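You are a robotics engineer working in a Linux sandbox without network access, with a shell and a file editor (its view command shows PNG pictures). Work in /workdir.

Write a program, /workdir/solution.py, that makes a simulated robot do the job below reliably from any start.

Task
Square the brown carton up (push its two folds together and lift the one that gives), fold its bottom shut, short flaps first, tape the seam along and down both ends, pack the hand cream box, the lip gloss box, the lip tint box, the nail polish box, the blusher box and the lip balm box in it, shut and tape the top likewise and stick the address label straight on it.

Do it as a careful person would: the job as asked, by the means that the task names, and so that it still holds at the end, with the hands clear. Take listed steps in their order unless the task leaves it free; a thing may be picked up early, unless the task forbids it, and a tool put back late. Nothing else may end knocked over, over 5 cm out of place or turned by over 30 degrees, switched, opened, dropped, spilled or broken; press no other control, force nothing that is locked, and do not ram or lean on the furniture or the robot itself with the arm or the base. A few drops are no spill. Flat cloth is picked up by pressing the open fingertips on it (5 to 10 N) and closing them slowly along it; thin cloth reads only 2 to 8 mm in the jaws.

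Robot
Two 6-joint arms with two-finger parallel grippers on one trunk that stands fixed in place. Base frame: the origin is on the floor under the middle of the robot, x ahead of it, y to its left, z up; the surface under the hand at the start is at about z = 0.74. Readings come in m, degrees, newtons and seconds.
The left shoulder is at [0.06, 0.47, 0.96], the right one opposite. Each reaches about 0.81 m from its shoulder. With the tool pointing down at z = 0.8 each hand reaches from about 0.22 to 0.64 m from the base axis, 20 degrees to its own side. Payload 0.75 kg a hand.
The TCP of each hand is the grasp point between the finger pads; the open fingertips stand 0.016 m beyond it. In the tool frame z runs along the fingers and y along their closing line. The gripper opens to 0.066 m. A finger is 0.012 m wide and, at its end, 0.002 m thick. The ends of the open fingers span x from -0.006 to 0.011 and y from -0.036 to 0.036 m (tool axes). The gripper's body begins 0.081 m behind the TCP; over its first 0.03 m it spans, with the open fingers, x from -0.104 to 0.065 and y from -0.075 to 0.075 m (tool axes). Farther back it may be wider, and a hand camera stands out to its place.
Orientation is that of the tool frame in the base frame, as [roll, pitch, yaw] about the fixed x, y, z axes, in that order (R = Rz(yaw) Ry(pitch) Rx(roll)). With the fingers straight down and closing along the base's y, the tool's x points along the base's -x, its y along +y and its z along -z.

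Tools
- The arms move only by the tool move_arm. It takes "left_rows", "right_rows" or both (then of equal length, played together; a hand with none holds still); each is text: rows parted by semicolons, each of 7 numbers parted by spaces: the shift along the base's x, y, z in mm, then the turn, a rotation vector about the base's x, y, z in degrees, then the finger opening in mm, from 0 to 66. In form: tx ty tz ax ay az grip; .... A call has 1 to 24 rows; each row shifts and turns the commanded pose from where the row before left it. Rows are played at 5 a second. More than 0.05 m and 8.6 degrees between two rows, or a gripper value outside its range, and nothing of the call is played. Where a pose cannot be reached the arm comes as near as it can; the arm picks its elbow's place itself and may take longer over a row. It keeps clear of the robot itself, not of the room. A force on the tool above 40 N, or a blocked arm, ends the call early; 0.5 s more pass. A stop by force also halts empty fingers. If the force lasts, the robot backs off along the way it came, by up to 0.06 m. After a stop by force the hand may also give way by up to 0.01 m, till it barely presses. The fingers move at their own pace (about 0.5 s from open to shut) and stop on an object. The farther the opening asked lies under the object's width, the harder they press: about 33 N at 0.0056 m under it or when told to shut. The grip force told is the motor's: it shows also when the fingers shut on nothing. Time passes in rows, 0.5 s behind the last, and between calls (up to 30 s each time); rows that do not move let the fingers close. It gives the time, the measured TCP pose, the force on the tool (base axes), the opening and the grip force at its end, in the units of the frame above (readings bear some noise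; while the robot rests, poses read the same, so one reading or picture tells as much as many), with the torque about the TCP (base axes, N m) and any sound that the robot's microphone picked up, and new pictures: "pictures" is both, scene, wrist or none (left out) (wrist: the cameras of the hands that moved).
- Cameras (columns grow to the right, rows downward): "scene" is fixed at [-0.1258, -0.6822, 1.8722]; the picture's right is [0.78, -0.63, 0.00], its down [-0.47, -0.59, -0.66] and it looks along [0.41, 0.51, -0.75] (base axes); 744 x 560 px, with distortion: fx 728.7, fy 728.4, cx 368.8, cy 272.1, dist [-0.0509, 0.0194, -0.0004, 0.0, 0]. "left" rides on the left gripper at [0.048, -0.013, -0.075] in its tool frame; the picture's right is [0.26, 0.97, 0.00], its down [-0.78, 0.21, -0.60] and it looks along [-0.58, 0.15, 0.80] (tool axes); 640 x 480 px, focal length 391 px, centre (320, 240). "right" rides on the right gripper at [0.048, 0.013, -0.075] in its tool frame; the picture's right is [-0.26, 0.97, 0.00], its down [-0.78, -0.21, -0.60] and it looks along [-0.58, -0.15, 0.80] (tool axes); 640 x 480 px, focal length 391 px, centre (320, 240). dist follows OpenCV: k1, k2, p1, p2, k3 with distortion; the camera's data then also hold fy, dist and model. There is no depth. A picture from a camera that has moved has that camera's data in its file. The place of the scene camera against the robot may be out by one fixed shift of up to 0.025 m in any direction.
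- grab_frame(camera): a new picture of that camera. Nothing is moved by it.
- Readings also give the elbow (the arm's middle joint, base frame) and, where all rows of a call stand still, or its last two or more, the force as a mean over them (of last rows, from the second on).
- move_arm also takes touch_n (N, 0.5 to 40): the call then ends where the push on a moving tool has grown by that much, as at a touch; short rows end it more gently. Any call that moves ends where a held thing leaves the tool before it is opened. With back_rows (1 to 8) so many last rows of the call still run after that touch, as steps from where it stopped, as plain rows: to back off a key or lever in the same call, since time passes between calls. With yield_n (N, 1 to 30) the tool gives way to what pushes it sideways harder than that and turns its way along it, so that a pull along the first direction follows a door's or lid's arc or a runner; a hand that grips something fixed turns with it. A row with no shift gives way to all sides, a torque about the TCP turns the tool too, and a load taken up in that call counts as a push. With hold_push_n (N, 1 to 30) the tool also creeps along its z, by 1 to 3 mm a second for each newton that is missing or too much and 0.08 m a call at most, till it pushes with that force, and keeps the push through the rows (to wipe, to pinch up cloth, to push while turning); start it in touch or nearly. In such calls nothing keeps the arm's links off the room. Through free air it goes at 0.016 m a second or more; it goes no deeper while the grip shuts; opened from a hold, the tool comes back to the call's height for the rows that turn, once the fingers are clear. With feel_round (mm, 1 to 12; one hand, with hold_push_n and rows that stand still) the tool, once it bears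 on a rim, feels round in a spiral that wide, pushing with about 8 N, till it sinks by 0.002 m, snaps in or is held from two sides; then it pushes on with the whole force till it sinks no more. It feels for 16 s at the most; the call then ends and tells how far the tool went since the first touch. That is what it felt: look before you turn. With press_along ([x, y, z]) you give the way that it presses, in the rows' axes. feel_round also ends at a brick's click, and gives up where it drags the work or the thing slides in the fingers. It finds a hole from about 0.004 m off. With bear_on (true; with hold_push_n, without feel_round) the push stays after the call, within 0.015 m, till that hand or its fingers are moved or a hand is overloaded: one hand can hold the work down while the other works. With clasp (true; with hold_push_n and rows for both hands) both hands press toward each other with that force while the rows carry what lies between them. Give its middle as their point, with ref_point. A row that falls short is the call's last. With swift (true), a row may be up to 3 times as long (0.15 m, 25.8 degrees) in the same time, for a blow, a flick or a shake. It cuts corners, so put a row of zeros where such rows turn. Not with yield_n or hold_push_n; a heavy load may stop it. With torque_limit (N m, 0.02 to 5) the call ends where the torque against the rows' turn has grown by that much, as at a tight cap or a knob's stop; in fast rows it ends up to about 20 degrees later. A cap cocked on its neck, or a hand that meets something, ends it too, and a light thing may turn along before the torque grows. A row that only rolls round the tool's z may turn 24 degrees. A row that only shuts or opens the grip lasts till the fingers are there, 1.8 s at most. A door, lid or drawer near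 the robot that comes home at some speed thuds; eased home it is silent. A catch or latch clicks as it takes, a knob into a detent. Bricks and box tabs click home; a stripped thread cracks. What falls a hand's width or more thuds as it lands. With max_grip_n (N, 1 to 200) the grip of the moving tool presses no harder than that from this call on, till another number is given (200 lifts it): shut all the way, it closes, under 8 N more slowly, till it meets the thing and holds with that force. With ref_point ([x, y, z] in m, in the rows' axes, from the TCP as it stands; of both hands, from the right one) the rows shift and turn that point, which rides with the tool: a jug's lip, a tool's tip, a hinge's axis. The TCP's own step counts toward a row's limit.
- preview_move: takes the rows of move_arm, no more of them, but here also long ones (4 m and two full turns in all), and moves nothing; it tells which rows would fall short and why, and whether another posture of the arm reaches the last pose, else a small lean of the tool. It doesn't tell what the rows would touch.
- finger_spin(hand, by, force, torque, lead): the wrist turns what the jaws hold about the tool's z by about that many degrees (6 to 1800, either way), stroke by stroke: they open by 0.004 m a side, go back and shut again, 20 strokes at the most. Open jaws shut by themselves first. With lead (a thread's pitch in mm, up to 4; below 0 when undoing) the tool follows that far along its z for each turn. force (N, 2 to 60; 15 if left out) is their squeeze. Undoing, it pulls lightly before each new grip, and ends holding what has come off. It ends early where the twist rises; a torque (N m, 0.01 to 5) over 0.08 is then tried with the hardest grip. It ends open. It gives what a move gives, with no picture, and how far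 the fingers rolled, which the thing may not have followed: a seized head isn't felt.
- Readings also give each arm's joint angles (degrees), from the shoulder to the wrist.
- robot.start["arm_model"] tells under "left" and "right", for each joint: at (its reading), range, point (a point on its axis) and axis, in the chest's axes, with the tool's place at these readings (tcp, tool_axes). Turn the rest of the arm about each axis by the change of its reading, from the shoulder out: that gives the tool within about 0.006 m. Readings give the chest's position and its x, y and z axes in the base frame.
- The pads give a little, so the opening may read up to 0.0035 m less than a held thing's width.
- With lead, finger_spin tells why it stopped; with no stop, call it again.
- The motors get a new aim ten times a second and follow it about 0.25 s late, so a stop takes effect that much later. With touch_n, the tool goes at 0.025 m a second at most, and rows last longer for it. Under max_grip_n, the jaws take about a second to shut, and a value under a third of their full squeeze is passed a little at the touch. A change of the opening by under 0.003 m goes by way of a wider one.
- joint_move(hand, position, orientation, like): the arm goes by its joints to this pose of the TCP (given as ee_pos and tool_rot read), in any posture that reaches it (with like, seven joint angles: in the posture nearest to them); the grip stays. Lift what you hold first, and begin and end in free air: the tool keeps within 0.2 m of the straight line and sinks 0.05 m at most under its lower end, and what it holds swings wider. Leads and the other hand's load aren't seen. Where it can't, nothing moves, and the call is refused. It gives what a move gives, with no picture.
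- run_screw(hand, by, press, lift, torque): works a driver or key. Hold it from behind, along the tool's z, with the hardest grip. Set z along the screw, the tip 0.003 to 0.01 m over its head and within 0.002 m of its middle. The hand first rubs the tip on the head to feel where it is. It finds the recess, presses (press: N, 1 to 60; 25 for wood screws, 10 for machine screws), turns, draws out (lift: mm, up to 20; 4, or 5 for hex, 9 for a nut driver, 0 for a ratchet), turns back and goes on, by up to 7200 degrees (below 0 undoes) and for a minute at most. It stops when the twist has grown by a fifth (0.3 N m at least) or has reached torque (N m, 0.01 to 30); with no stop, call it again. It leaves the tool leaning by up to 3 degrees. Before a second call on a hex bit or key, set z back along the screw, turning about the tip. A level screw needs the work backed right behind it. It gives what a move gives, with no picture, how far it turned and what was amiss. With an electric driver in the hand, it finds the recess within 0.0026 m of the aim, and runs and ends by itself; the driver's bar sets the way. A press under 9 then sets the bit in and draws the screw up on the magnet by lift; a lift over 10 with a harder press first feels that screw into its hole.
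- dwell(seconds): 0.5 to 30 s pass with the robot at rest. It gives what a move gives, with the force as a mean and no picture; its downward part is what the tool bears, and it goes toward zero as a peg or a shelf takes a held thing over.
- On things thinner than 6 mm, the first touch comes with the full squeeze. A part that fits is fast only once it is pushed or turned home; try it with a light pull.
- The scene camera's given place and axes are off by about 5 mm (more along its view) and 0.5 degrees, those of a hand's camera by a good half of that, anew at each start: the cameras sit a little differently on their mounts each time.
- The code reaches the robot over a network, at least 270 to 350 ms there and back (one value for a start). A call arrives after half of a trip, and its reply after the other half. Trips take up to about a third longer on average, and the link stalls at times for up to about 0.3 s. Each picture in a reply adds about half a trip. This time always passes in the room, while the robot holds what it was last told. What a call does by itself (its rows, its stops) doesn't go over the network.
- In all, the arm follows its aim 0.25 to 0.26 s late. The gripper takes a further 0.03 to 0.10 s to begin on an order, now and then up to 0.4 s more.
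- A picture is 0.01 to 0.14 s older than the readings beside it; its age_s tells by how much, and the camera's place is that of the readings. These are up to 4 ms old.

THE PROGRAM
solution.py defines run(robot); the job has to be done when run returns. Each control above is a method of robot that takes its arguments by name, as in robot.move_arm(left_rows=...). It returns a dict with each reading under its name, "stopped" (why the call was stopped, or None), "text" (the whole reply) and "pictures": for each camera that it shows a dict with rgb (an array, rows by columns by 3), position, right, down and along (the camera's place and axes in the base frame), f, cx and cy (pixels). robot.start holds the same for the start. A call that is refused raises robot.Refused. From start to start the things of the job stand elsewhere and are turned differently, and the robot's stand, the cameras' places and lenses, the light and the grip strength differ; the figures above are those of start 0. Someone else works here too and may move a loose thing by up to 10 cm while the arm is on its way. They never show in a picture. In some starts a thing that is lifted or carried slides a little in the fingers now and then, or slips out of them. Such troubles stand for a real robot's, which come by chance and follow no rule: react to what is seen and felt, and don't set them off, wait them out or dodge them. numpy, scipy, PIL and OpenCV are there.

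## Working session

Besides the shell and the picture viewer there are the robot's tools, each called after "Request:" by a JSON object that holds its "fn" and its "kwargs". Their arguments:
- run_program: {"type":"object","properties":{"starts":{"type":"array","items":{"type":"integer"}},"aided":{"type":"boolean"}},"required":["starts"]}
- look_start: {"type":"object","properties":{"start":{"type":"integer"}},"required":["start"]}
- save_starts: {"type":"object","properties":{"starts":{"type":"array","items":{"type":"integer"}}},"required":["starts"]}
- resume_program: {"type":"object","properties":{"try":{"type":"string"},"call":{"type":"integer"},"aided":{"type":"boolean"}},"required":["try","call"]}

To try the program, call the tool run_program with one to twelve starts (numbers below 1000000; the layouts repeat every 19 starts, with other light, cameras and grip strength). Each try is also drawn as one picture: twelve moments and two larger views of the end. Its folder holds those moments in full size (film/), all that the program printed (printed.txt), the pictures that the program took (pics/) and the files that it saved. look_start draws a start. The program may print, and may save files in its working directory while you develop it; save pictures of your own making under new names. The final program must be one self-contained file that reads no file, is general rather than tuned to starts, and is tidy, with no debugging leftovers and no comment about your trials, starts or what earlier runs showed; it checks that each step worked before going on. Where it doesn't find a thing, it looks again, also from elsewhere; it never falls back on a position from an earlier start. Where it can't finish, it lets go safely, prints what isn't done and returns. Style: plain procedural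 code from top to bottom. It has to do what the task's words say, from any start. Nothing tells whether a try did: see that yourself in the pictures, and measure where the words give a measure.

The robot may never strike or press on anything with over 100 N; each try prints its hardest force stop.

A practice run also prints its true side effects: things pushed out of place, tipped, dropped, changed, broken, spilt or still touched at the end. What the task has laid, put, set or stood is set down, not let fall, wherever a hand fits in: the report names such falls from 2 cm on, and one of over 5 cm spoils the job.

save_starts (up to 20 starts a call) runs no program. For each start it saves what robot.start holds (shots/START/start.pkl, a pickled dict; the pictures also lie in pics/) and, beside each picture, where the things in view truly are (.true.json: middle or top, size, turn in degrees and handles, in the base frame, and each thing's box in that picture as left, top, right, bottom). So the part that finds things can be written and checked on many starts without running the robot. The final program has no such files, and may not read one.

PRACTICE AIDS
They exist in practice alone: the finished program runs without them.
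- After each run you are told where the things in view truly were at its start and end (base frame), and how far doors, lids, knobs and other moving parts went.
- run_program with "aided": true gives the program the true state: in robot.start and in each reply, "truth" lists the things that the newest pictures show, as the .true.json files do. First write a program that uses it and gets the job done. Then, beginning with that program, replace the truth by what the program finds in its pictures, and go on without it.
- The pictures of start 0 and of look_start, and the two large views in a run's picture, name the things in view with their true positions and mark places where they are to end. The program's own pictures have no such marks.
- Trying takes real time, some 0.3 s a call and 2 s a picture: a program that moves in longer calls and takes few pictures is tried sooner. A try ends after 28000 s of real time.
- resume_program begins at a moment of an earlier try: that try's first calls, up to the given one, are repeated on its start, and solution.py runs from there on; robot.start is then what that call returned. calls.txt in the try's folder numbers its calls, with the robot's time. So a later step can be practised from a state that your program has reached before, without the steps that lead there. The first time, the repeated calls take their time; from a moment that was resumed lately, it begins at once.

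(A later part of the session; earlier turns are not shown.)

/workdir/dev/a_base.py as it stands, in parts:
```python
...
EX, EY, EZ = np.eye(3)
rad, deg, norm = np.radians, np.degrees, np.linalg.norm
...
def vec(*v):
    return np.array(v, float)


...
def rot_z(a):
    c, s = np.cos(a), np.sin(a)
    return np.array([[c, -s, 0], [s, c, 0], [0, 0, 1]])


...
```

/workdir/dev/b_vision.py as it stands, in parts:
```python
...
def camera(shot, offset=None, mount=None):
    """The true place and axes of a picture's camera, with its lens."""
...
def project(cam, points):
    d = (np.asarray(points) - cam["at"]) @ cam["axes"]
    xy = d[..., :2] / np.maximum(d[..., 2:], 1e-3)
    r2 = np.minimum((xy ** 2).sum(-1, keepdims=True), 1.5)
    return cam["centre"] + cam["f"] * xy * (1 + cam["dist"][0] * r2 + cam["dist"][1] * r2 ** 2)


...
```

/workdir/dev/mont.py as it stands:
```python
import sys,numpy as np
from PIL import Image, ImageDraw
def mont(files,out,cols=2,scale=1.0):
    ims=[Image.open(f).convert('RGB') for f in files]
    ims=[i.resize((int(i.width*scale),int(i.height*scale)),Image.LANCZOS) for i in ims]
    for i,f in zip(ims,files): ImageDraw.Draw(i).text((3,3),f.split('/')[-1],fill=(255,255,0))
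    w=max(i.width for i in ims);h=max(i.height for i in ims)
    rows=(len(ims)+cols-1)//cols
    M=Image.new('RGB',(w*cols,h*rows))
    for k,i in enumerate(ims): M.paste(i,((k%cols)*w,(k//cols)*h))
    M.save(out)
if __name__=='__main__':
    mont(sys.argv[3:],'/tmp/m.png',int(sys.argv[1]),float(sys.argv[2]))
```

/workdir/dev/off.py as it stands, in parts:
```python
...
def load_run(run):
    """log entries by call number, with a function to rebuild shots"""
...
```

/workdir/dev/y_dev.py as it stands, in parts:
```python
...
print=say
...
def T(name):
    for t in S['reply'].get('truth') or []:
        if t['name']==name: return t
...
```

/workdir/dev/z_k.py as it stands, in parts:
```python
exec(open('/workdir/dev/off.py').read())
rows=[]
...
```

Request:
{"fn": "resume_program", "kwargs": {"try": "007_start11", "call": 15, "aided": true}}

```text
start 11: the program ran to its end; ended at 91 s after 12 calls; force stops 0; side effects: none; picture: runs/018_start11/film.png
truly, at the start (base frame, m): brown carton middle [0.466, 0.104, 0.742], turned -91.0 degrees; hand cream box middle [0.587, 0.385, 0.762], turned -92.0 degrees; brown carton inside top [0.424, 0.105, 0.813], turned -91.0 degrees; lip gloss box middle [0.589, 0.46, 0.758], turned -92.0 degrees; lip tint box middle [0.445, 0.313, 0.759], turned -92.0 degrees; nail polish box middle [0.585, 0.31, 0.762], turned -92.0 degrees; blusher box middle [0.447, 0.388, 0.757], turned -92.0 degrees; lip balm box middle [0.449, 0.463, 0.758], turned -92.0 degrees; address label middle [0.441, -0.398, 0.82], turned -84.0 degrees; brown carton back bottom flap middle [0.379, -0.034, 0.751], turned to 0.0 degrees (shut 90.0, open 0.0); brown carton front bottom flap middle [0.382, 0.106, 0.742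], turned to 0.0 degrees (shut 90.0, open 0.0); brown carton right bottom flap middle [0.382, -0.064, 0.744], turned to -0.0 degrees (shut 90.0, open 0.0); brown carton left bottom flap middle [0.387, 0.136, 0.748], turned to 0.0 degrees (shut 90.0, open 0.0); brown carton back wall middle [0.463, -0.036, 0.751], turned to 178.0 degrees (shut 90.0, open 0.0); brown carton right wall middle [0.462, -0.067, 0.744], turned to 2.0 degrees (shut 90.0, open 0.0); brown carton left wall middle [0.467, 0.134, 0.748], turned to 2.0 degrees (shut 90.0, open 0.0)
truly, at the end (base frame, m): hand cream box middle [0.587, 0.385, 0.762], turned -92.0 degrees; lip gloss box middle [0.589, 0.46, 0.758], turned -92.0 degrees; lip tint box middle [0.445, 0.313, 0.759], turned -92.0 degrees; nail polish box middle [0.585, 0.31, 0.762], turned -92.0 degrees; blusher box middle [0.447, 0.388, 0.757], turned -92.0 degrees; lip balm box middle [0.449, 0.463, 0.758], turned -92.0 degrees; address label middle [0.441, -0.398, 0.82], turned -84.0 degrees; brown carton right wall middle [0.462, -0.067, 0.744], turned to 2.0 degrees (shut 90.0, open 0.0); brown carton back wall middle [0.463, -0.036, 0.751], turned to 178.0 degrees (shut 90.0, open 0.0); brown carton right bottom flap middle [0.382, -0.064, 0.744], turned to -0.0 degrees (shut 90.0, open 0.0); brown carton back bottom flap middle [0.379, -0.034, 0.751], turned to 0.0 degrees (shut 90.0, open 0.0); brown carton right top flap middle [0.542, -0.068, 0.744], turned to -0.0 degrees (shut 90.0, open 0.0); red tape gun middle [0.462, -0.255, 0.774], turned 6.0 degrees; brown carton back top flap middle [0.546, -0.038, 0.751], turned to 0.0 degrees (shut 90.0, open 0.0); white tool tray middle [0.478, -0.324, 0.746], turned -84.0 degrees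; brown carton front bottom flap middle [0.382, 0.106, 0.742], turned to 0.0 degrees (shut 90.0, open 0.0)
truly, parts that move: brown carton back bottom flap turns from 90 (shut) to 0 (open) degrees: 0 at the start, 0 to 0 on the way, 0 at the end; brown carton front bottom flap turns from 90 (shut) to 0 (open) degrees: 0 at the start, 0 to 0 on the way, 0 at the end; brown carton right bottom flap turns from 90 (shut) to 0 (open) degrees: -0 at the start, -0 to -0 on the way, -0 at the end; brown carton left bottom flap turns from 90 (shut) to 0 (open) degrees: 0 at the start, 0 to 0 on the way, 0 at the end; brown carton back wall turns from 90 (shut) to 0 (open) degrees: 178 at the start, 178 to 178 on the way, 178 at the end; brown carton right wall turns from 90 (shut) to 0 (open) degrees: 2 at the start, 2 to 2 on the way, 2 at the end; brown carton left wall turns from 90 (shut) to 0 (open) degrees: 2 at the start, 2 to 2 on the way, 2 at the end; brown carton right top flap turns from 90 (shut) to 0 (open) degrees: -0 at the start, -0 to -0 on the way, -0 at the end
```

```bash
cd /workdir/runs/018_start11; cat out.txt; python3 ../../dev/mont.py 3 1 p0*.png
```

```text
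CKPT end call 27 t 91.1
```

View /tmp/m.png

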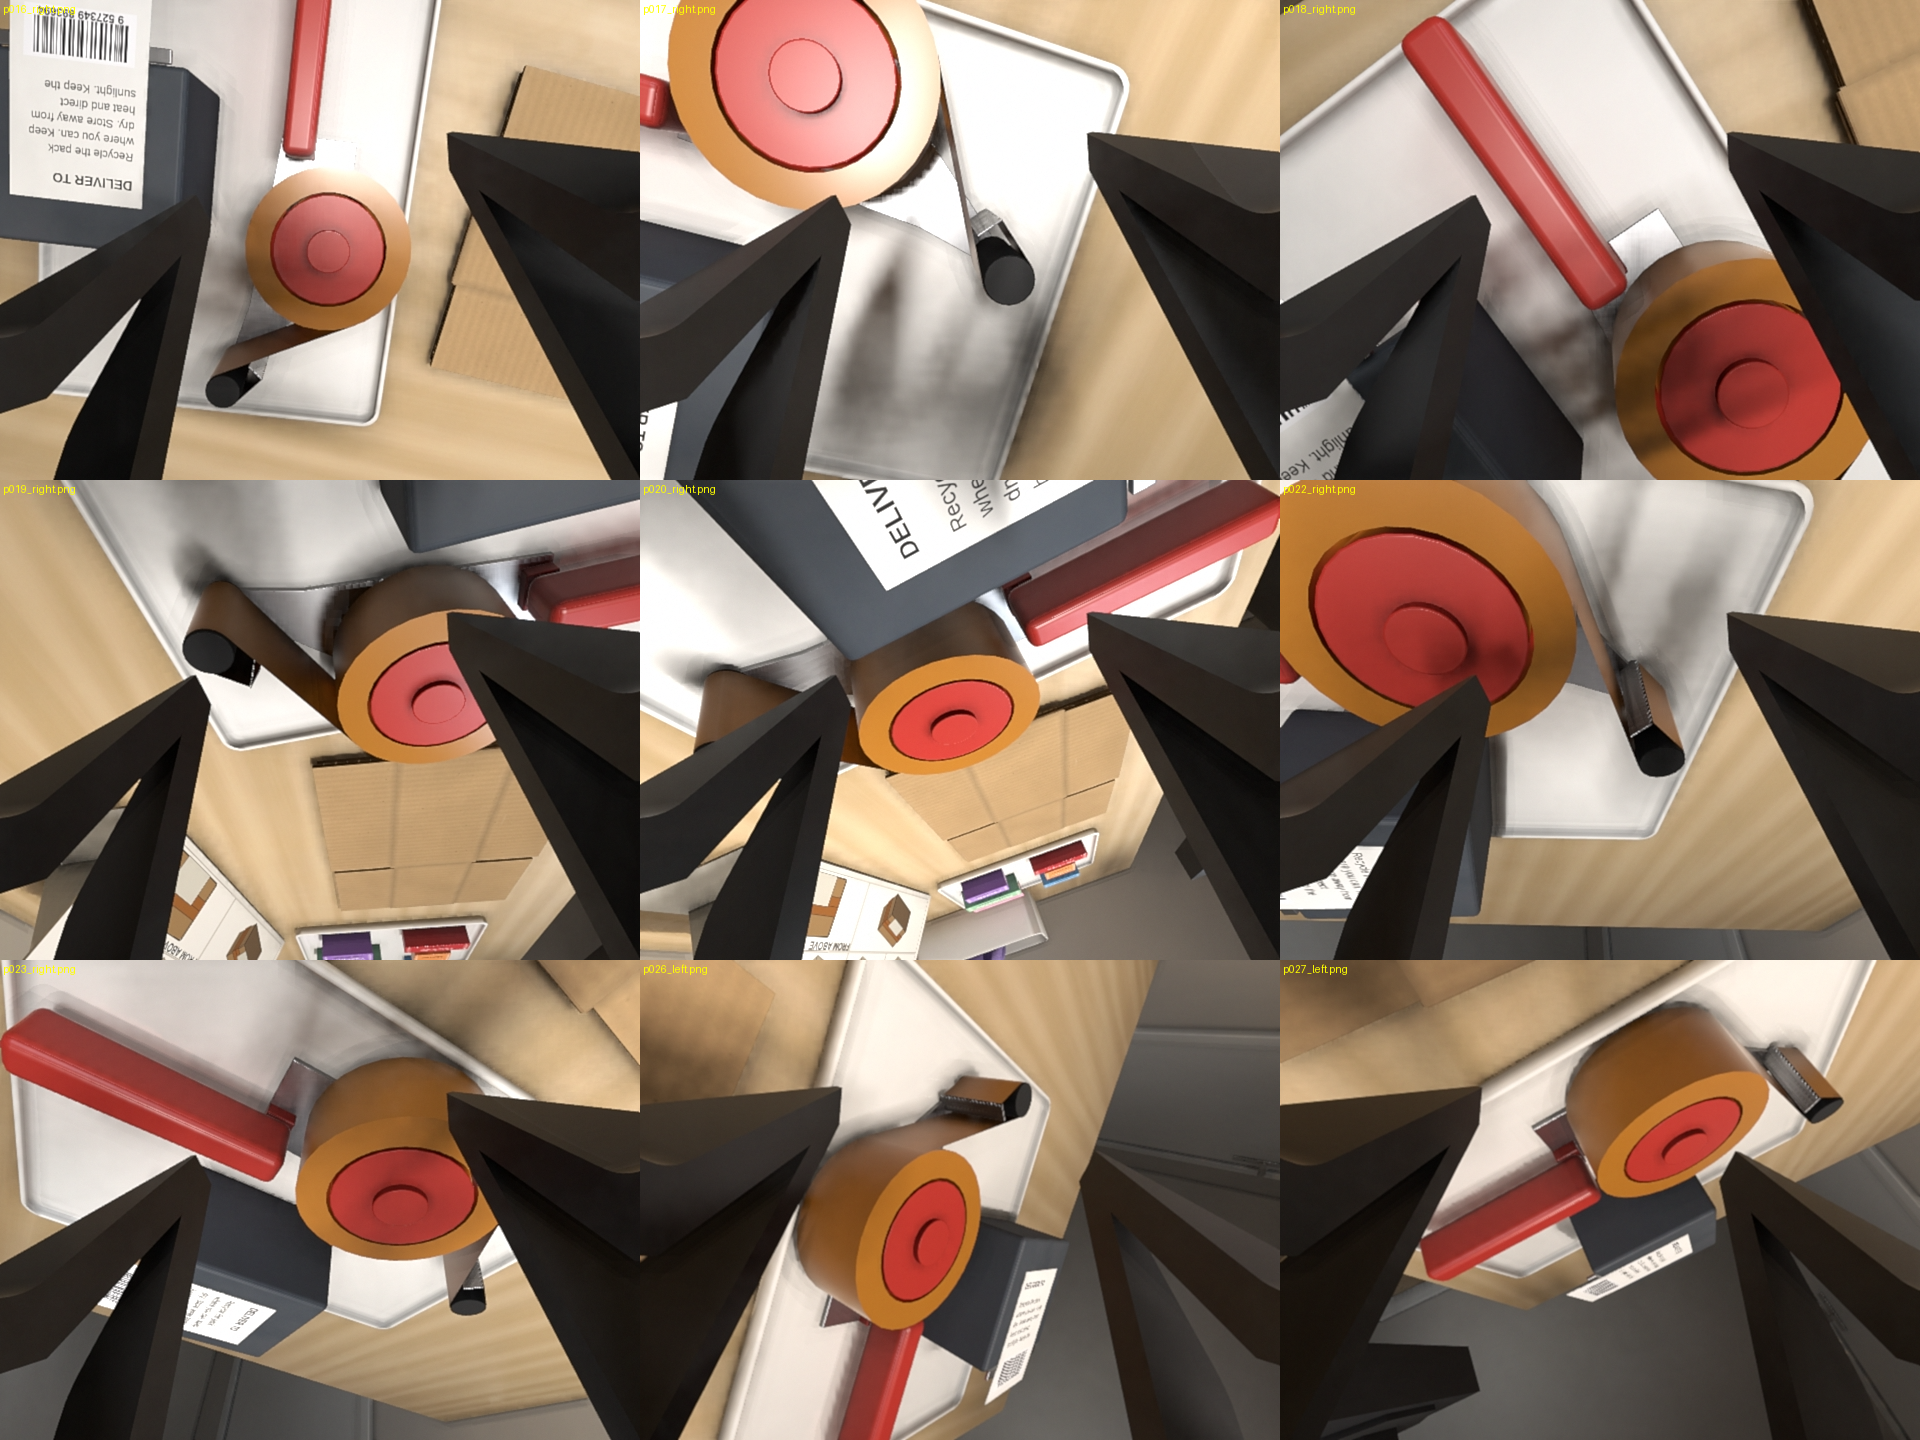

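```bash
cd /workdir/dev; cat > z_g2.py <<'E'
exec(open('/workdir/dev/off.py').read())
L,shot=load_run('018')
print([t for t in L[16]['r']['truth'] if 'gun' in t['name'] or 'label' in t['name']])
def rect(n,c,z,x0,x1,y0,y1,res,step):
    s=shot(n,c); cam=camera(s); g=vec(0.462+0.005,-0.255+0.002,0); Rg=rot_z(rad(5.5))
    u,v=np.meshgrid(np.arange(x0,x1,res),np.arange(y1,y0,-res))
    P=g+u[...,None]*Rg[:,0]+v[...,None]*Rg[:,1]+z*EZ
    px=project(cam,P).astype(np.float32)
    im=cv2.remap(s['rgb'],px[...,0],px[...,1],cv2.INTER_CUBIC); im=(255*(im/255.)**0.6).astype(np.uint8).copy()
    for a in range(-200,201,step):
        x=int((a/1000-x0)/res)
        if 0<=x<im.shape[1]: im[::5,x]=(0,0,255); cv2.putText(im,str(a),(x+1,12),0,0.35,(0,0,255))
        y=int((y1-a/1000)/res)
        if 0<=y<im.shape[0]: im[y,::5]=(0,0,255); cv2.putText(im,str(a),(0,y-2),0,0.35,(0,0,255))
    cv2.putText(im,'%d z=%.3f'%(n,z),(40,im.shape[0]-8),0,0.5,(0,128,0)); print(n,Rg.T@(cam['at']-g))
    return im
top=np.hstack([rect(16,'right',0.799,-0.17,0.18,-0.08,0.08,0.0005,20),rect(18,'right',0.791,-0.17,0.18,-0.08,0.08,0.0005,20)])
mid=np.hstack([rect(n,c,z,0.09,0.16,-0.07,0.0,0.0002,10) for n,c,z in((17,'right',0.799),(19,'right',0.799),(22,'right',0.799),(26,'left',0.799))])
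low=np.hstack([rect(17,'right',0.747,-0.17,0.18,-0.08,0.08,0.0005,20),rect(23,'right',0.791,-0.17,0.18,-0.08,0.08,0.0005,20)])
w=min(top.shape[1],mid.shape[1]); cv2.imwrite('/tmp/m.png',np.vstack([top[:,:w],mid[:,:w],low[:,:w]])[...,::-1])
E
python3 z_g2.py
```

```text
[{'name': 'address label', 'centre': [0.441, -0.398, 0.82], 'size': [0.076, 0.114, 0.0], 'yaw': -84.0, 'tilt': 0, 'foot_top_z': [0.819, 0.821]}, {'name': 'red tape gun', 'centre': [0.462, -0.255, 0.774], 'size': [0.307, 0.125, 0.058], 'yaw': 6.0, 'tilt': 0, 'foot_top_z': [0.745, 0.803], 'handles': [[0.371, -0.282, 0.774]]}, {'name': 'label feeder', 'centre': [0.466, -0.396, 0.782], 'size': [0.12, 0.118, 0.075], 'yaw': -84.0, 'tilt': 0, 'foot_top_z': [0.745, 0.82]}]
16 [-0.0035  0.0001  1.0508]
18 [-0.0619  0.0069  0.9468]
17 [ 0.0963 -0.0095  0.9735]
19 [ 0.0772 -0.14    0.9587]
22 [0.0766 0.0967 0.9289]
26 [0.0743 0.2012 0.9293]
17 [ 0.0963 -0.0095  0.9735]
23 [-0.0623  0.1286  0.9344]
```

View /tmp/m.png

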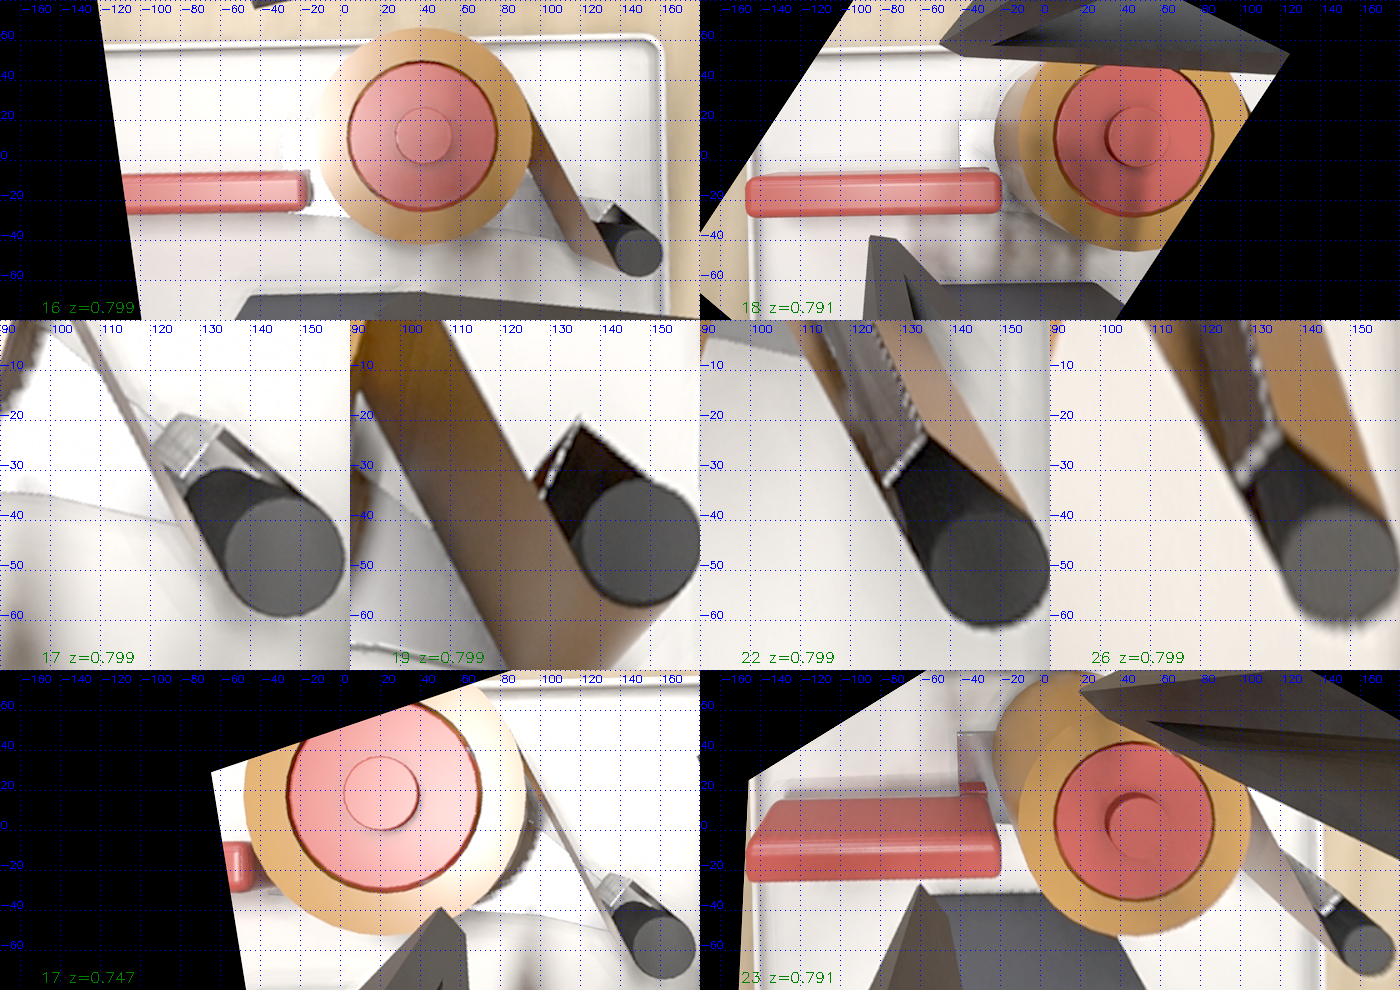

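```bash
cd /workdir/dev; ls -la; cat a_base.py
```

```text
total 704
drwxr-xr-x 2 agent agent   4096 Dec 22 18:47 .
drwxr-xr-x 7 agent agent   4096 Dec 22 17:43 ..
-rw-r--r-- 1 agent agent  11214 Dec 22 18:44 a_base.py
-rw-r--r-- 1 agent agent  16050 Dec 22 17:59 b_vision.py
-rw-r--r-- 1 agent agent   2709 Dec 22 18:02 c_survey.py
-rw-r--r-- 1 agent agent 518067 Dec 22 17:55 cal1.pkl
-rw-r--r-- 1 agent agent   3074 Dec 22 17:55 cal1.py
-rw-r--r-- 1 agent agent   1703 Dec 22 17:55 cal2.py
-rw-r--r-- 1 agent agent   1063 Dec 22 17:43 e1.py
-rw-r--r-- 1 agent agent   1178 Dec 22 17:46 e2.py
-rw-r--r-- 1 agent agent   1249 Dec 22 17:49 e3.py
-rw-r--r-- 1 agent agent   1373 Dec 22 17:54 fit1.py
-rw-r--r-- 1 agent agent    459 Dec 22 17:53 fit1b.py
-rw-r--r-- 1 agent agent    559 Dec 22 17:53 fit1c.py
-rw-r--r-- 1 agent agent   1205 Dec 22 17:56 fit2.py
-rw-r--r-- 1 agent agent    756 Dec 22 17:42 kin0.py
-rw-r--r-- 1 agent agent   1047 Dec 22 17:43 lib0.py
-rw-r--r-- 1 agent agent   5840 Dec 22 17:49 lib1.py
-rwxr-xr-x 1 agent agent    145 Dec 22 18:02 mk.sh
-rw-r--r-- 1 agent agent   3624 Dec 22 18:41 mock.py
-rw-r--r-- 1 agent agent    644 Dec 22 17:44 mont.py
-rw-r--r-- 1 agent agent   1490 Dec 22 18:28 off.py
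-rw-r--r-- 1 agent agent    604 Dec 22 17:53 ov1.py
-rw-r--r-- 1 agent agent    265 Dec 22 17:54 ov2.py
-rw-r--r-- 1 agent agent    639 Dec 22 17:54 ov3.py
-rw-r--r-- 1 agent agent    675 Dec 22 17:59 t1.py
-rw-r--r-- 1 agent agent    656 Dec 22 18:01 t2.py
-rw-r--r-- 1 agent agent    974 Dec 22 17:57 tips.py
-rw-r--r-- 1 agent agent   3187 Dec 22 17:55 vis.py
-rw-r--r-- 1 agent agent   1545 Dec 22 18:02 x1.py
-rw-r--r-- 1 agent agent   1065 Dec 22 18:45 x10.py
-rw-r--r-- 1 agent agent   1620 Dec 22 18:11 x2.py
-rw-r--r-- 1 agent agent   1419 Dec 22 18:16 x3.py
-rw-r--r-- 1 agent agent   1395 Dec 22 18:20 x4.py
-rw-r--r-- 1 agent agent    967 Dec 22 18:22 x5.py
-rw-r--r-- 1 agent agent    846 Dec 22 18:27 x6.py
-rw-r--r-- 1 agent agent   1892 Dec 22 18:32 x7.py
-rw-r--r-- 1 agent agent   1356 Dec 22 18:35 x8.py
-rw-r--r-- 1 agent agent   1253 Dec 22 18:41 x9.py
-rw-r--r-- 1 agent agent   3173 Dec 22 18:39 y_dev.py
-rw-r--r-- 1 agent agent    812 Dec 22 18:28 z_g1.py
-rw-r--r-- 1 agent agent   1469 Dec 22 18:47 z_g2.py
-rw-r--r-- 1 agent agent   1644 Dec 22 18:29 z_k.py
import cv2
import numpy as np
from scipy.ndimage import map_coordinates
from scipy.spatial.transform import Rotation

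TABLE = 0.74
HANDS = ("left", "right")
SIDE = {"left": 1.0, "right": -1.0}
EX, EY, EZ = np.eye(3)
rad, deg, norm = np.radians, np.degrees, np.linalg.norm

# What the program knows at the moment: last reply, commands, calibration, things.
S = {}


class Unfinished(Exception):
    """A step did not work out and cannot be made good."""


# ---------------------------------------------------------------- geometry

def vec(*v):
    return np.array(v, float)


def unit(v):
    return np.asarray(v, float) / norm(v)


def wrap(a):
    return (a + np.pi) % (2 * np.pi) - np.pi


def turn(v):
    return Rotation.from_rotvec(v).as_matrix()


def turn_of(R):
    return Rotation.from_matrix(R).as_rotvec()


def rot_y(a):
    c, s = np.cos(a), np.sin(a)
    return np.array([[c, 0, s], [0, 1, 0], [-s, 0, c]])


def rot_z(a):
    c, s = np.cos(a), np.sin(a)
    return np.array([[c, -s, 0], [s, c, 0], [0, 0, 1]])


def heading(a):
    return vec(np.cos(a), np.sin(a), 0)


def bearing(v):
    return np.arctan2(v[1], v[0])


def tool(z, x=None, y=None):
    """Tool axes with the fingers along z and either x or y as near as may be to the one given."""
    z = unit(z)
    x = unit(np.cross(y, z)) if x is None else unit(x - z * np.dot(x, z))
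    return np.column_stack([x, np.cross(z, x), z])


# ---------------------------------------------------------------- arm model

SHOULDER = {h: vec(0.06, 0.47 * SIDE[h], 0.96) for h in HANDS}
JOINT_SIGN = {"left": vec(-1, 1, 1, -1, 1, -1), "right": np.ones(6)}
LIMITS = rad([[-170, 170], [-100, 67], [24, 172], [-168, 168], [-100, 121], [-168, 168]])
UPPER_ARM, FOREARM, HAND = vec(0.0595, 0, 0.3), 0.3, 0.1997
SAG = rad([0, 0.93, 1.2, 2.5, 2.5, 0])
FRICTION = rad([0.08, 0.55, 0.35, 0.1, 0.15, 0.1])
STIFFNESS = vec(65, 400, 340, 70, 130, 10)
TIP = 0.016


def chain(hand, q):
    """TCP, tool axes, and a point on and the direction of each joint's axis."""
    base = rot_z(q[0])
    upper = base @ rot_y(q[1])
    fore = upper @ rot_y(q[2])
    rolled = fore @ rot_z(q[3])
    R = rolled @ rot_y(q[4]) @ rot_z(q[5])
    elbow = SHOULDER[hand] + upper @ UPPER_ARM
    wrist = elbow + FOREARM * fore[:, 2]
    points = np.array([SHOULDER[hand], SHOULDER[hand], elbow, wrist, wrist, wrist])
    axes = np.array([EZ, base[:, 1], base[:, 1], fore[:, 2], rolled[:, 1], R[:, 2]])
    return wrist + HAND * R[:, 2], R, points, axes


def fk(hand, q):
    return chain(hand, q)[:2]


def postures(hand, p, R, slack=0.0):
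    """All joint angles within the limits that put the tool at p, R."""
    w = p - HAND * R[:, 2] - SHOULDER[hand]
    upper = norm(UPPER_ARM)
    c = (w @ w - upper ** 2 - FOREARM ** 2) / (2 * upper * FOREARM)
    if abs(c) > 1:
        return []
    bend, crook = np.arccos(c), np.arctan2(UPPER_ARM[0], UPPER_ARM[2])
    lift = np.arctan2(norm(w[:2]), w[2]) - crook
    lift -= np.arctan2(FOREARM * np.sin(bend), upper + FOREARM * c)
    M = (rot_z(bearing(w)) @ rot_y(lift + bend + crook)).T @ R
    found = [vec(bearing(w), lift, bend + crook, np.arctan2(s * M[1, 2], s * M[0, 2]),
                 s * np.arccos(np.clip(M[2, 2], -1, 1)), np.arctan2(s * M[2, 1], -s * M[2, 0]))
             for s in (1, -1)]
    return [q for q in found if np.all(q > LIMITS[:, 0] - slack) and np.all(q < LIMITS[:, 1] + slack)]


def ik(hand, p, R, near, slack=0.0):
    return min(postures(hand, p, R, slack), key=lambda q: np.abs(q - near).sum(), default=None)


def sag(hand, q):
    """How far each joint hangs beyond its command under the arm's own weight."""
    p, R, points, axes = chain(hand, q)
    masses = ((points[2], 1.0, 2), (points[3], 1.0, 3), (p - 0.1 * R[:, 2], 0.8, 6))
    load = np.zeros(6)
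    for at, mass, joints in masses:
        load[:joints] -= mass * np.cross(axes, at - points)[:joints, 2]
    return SAG * load


def give(hand, q, force):
    """How far each joint gives way when the fingertips push with a force."""
    p, R, points, axes = chain(hand, q)
    return np.cross(axes, p + TIP * R[:, 2] - points) @ force / STIFFNESS


def read_pose(hand, reply):
    R = Rotation.from_euler("xyz", reply[hand + "_tool_rot"], degrees=True).as_matrix()
    return np.array(reply[hand + "_ee_pos"], float), R


def read_joints(hand, reply):
    q = rad(np.delete(reply[hand + "_joint angles"], 2)) * JOINT_SIGN[hand]
    finer = ik(hand, *read_pose(hand, reply), q, slack=1.0)
    return finer if finer is not None and np.abs(finer - q).max() < 0.01 else q


def joints(hand):
    return read_joints(hand, S["reply"]) + S["offset"][hand]


def where(hand):
    """The tool's true pose, by the last reading and the calibration."""
    return fk(hand, joints(hand))


def aim(hand):
    """The pose the tool was last sent to."""
    return fk(hand, S["q"][hand])


def width(hand):
    return S["reply"][hand + "_width"]


# ---------------------------------------------------------------- motion

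def call(name, **arguments):
    """Call a control. Readings that its reply lacks are kept from the one before."""
    S["reply"] = {**S["reply"], "pictures": {}, **getattr(S["robot"], name)(**arguments)}
    return S["reply"]


def command_pose(hand, q):
    """The command that brings the joints to q in spite of offset, sag and friction."""
    drag = np.clip(S["drag"][hand] + (q - S["q"][hand]) / rad(0.25), -1, 1)
    S["drag"][hand], S["q"][hand] = drag, q
    extra = FRICTION * drag + give(hand, q, S["push"][hand]) - sag(hand, q)
    return fk(hand, q - S["offset"][hand] + extra)


def row_text(hand, q, grip):
    (p0, R0), (p1, R1) = S["command"][hand], command_pose(hand, q)
    shift, swing = p1 - p0, turn_of(R1 @ R0.T)
    shift *= min(1, 0.0495 / max(norm(shift), 1e-9))
    swing *= min(1, rad(8.5) / max(norm(swing), 1e-9))
    S["command"][hand], S["grip"][hand] = (p0 + shift, turn(swing) @ R0), grip
    return " ".join("%.3f" % v for v in (*shift * 1000, *deg(swing), grip * 1000))


def take_stop(hands):
    """After a stop the robot's command is the measured pose."""
    for h in hands:
        S["command"][h], S["q"][h], S["drag"][h] = read_pose(h, S["reply"]), joints(h), np.zeros(6)


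def play(tracks, pictures=None, **options):
    """Play a list of (joints, opening) for each hand. False if the robot stopped on the way."""
    count = max(len(t) for t in tracks.values())
    for start in range(0, count, 24):
        span = range(start, min(start + 24, count))
        rows = {h + "_rows": ";".join(row_text(h, *t[min(k, len(t) - 1)]) for k in span)
                for h, t in tracks.items()}
        if pictures and span[-1] == count - 1:
            rows["pictures"] = pictures
        reply = call("move_arm", **rows, **options)
        if reply["stopped"] or "out of reach" in reply["text"]:
            take_stop(tracks)
            return False
    return True


def between(a, b, t):
    return a[0] + (b[0] - a[0]) * t, turn(turn_of(b[1] @ a[1].T) * t) @ a[1]


def rows_needed(a, b, speed):
    angle = deg(norm(turn_of(b[1] @ a[1].T)))
    return int(np.ceil(max(norm(b[0] - a[0]) / (speed * 0.2), angle / min(7.0, speed * 60), 1)))


def track_through(hand, poses, q):
    """Joint angles along the poses without a change of posture, or None."""
    track = []
    for p, R in poses:
        nxt = ik(hand, p, R, q, slack=rad(1))
        if nxt is None or np.abs(nxt - q).max() > 1.2:
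            return None
        track.append(nxt)
        q = nxt
    return track


def posture_for(hand, poses):
    """The posture at the first pose from which all of them are reached most easily, or None."""
    fine = [poses[0]] + [between(a, b, t) for a, b in zip(poses, poses[1:]) for t in (0.25, 0.5, 0.75, 1)]
    best = (np.inf, None)
    for q in postures(hand, *poses[0]):
        track = track_through(hand, fine, q)
        if track is not None:
            cost = np.abs(np.array(track)[:, 3]).max() + 0.3 * np.abs(np.array(track)[:, 5]).max()
            best = min(best, (cost, q), key=lambda item: item[0])
    return best[1]


def move(paths, speed=0.1, grip=None, rest=0, **options):
    """Move the hands in step, in straight lines through their lists of poses."""
    last = {h: aim(h) for h in paths}
    poses = {h: [] for h in paths}
    for k in range(max(len(p) for p in paths.values())):
        goal = {h: p[min(k, len(p) - 1)] for h, p in paths.items()}
        count = max(rows_needed(last[h], goal[h], speed) for h in paths)
        for h in paths:
            poses[h] += [between(last[h], goal[h], (i + 1) / count) for i in range(count)]
        last = goal
    tracks = {}
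    for h in paths:
        track = track_through(h, poses[h] + poses[h][-1:] * rest, S["q"][h])
        if track is None:
            raise Unfinished("the %s hand cannot reach %s" % (h, np.round(last[h][0], 2)))
        opening = (grip or {}).get(h, S["grip"][h])
        tracks[h] = [(q, opening) for q in track]
    return play(tracks, **options)


def go(hand, p, R=None, speed=0.1, grip=None, **options):
    goal = (np.asarray(p, float), aim(hand)[1] if R is None else R)
    return move({hand: [goal]}, speed, None if grip is None else {hand: grip}, **options)


def set_grip(hand, opening, rest=2, **options):
    return play({hand: [(S["q"][hand], opening)] * (1 + rest)}, **options)


def joint_line(hand, q0, q1, step=0.04):
    count = max(1, int(np.abs(q1 - q0).max() / rad(14)))
    while True:
        track = [q0 + (q1 - q0) * k / count for k in range(count + 1)]
        poses = [fk(hand, q) for q in track]
        if all(norm(b[0] - a[0]) < step and norm(turn_of(b[1] @ a[1].T)) < rad(7.3)
               for a, b in zip(poses, poses[1:])):
            return track[1:]
        count += 1 + count // 10


def swing(goals, grip=None, rest=0, **options):
    """Move the hands by their joints, in straight lines through their lists of postures."""
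    tracks = {}
    for h, stations in goals.items():
        track = [S["q"][h]]
        for q in stations:
            track += joint_line(h, track[-1], q)
        opening = (grip or {}).get(h, S["grip"][h])
        tracks[h] = [(q, opening) for q in track[1:] + track[-1:] * rest]
    return play(tracks, **options)


def jump(hand, q):
    """Let the robot find its own way to a posture; this also makes its command known."""
    before = {key: S[key][hand] for key in ("q", "drag")}
    p, R = command_pose(hand, q)
    try:
        call("joint_move", hand=hand, position=p.tolist(),
             orientation=Rotation.from_matrix(R).as_euler("xyz", degrees=True).tolist(),
             like=np.insert(deg(q * JOINT_SIGN[hand]), 2, 0).tolist())
    except S["robot"].Refused:
        S["q"][hand], S["drag"][hand] = before["q"], before["drag"]
        return False
    S["command"][hand] = p, R
    if S["reply"]["stopped"]:
        take_stop([hand])
    return not S["reply"]["stopped"]


def begin(robot):
    S.clear()
    S.update(robot=robot, reply=robot.start, command={}, q={}, drag={},
             grip={h: 0.066 for h in HANDS}, offset={h: np.zeros(6) for h in HANDS},
             push={h: np.zeros(3) for h in HANDS},
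             mount={c: np.zeros(6) for c in HANDS + ("scene",)})
    take_stop(HANDS)
```

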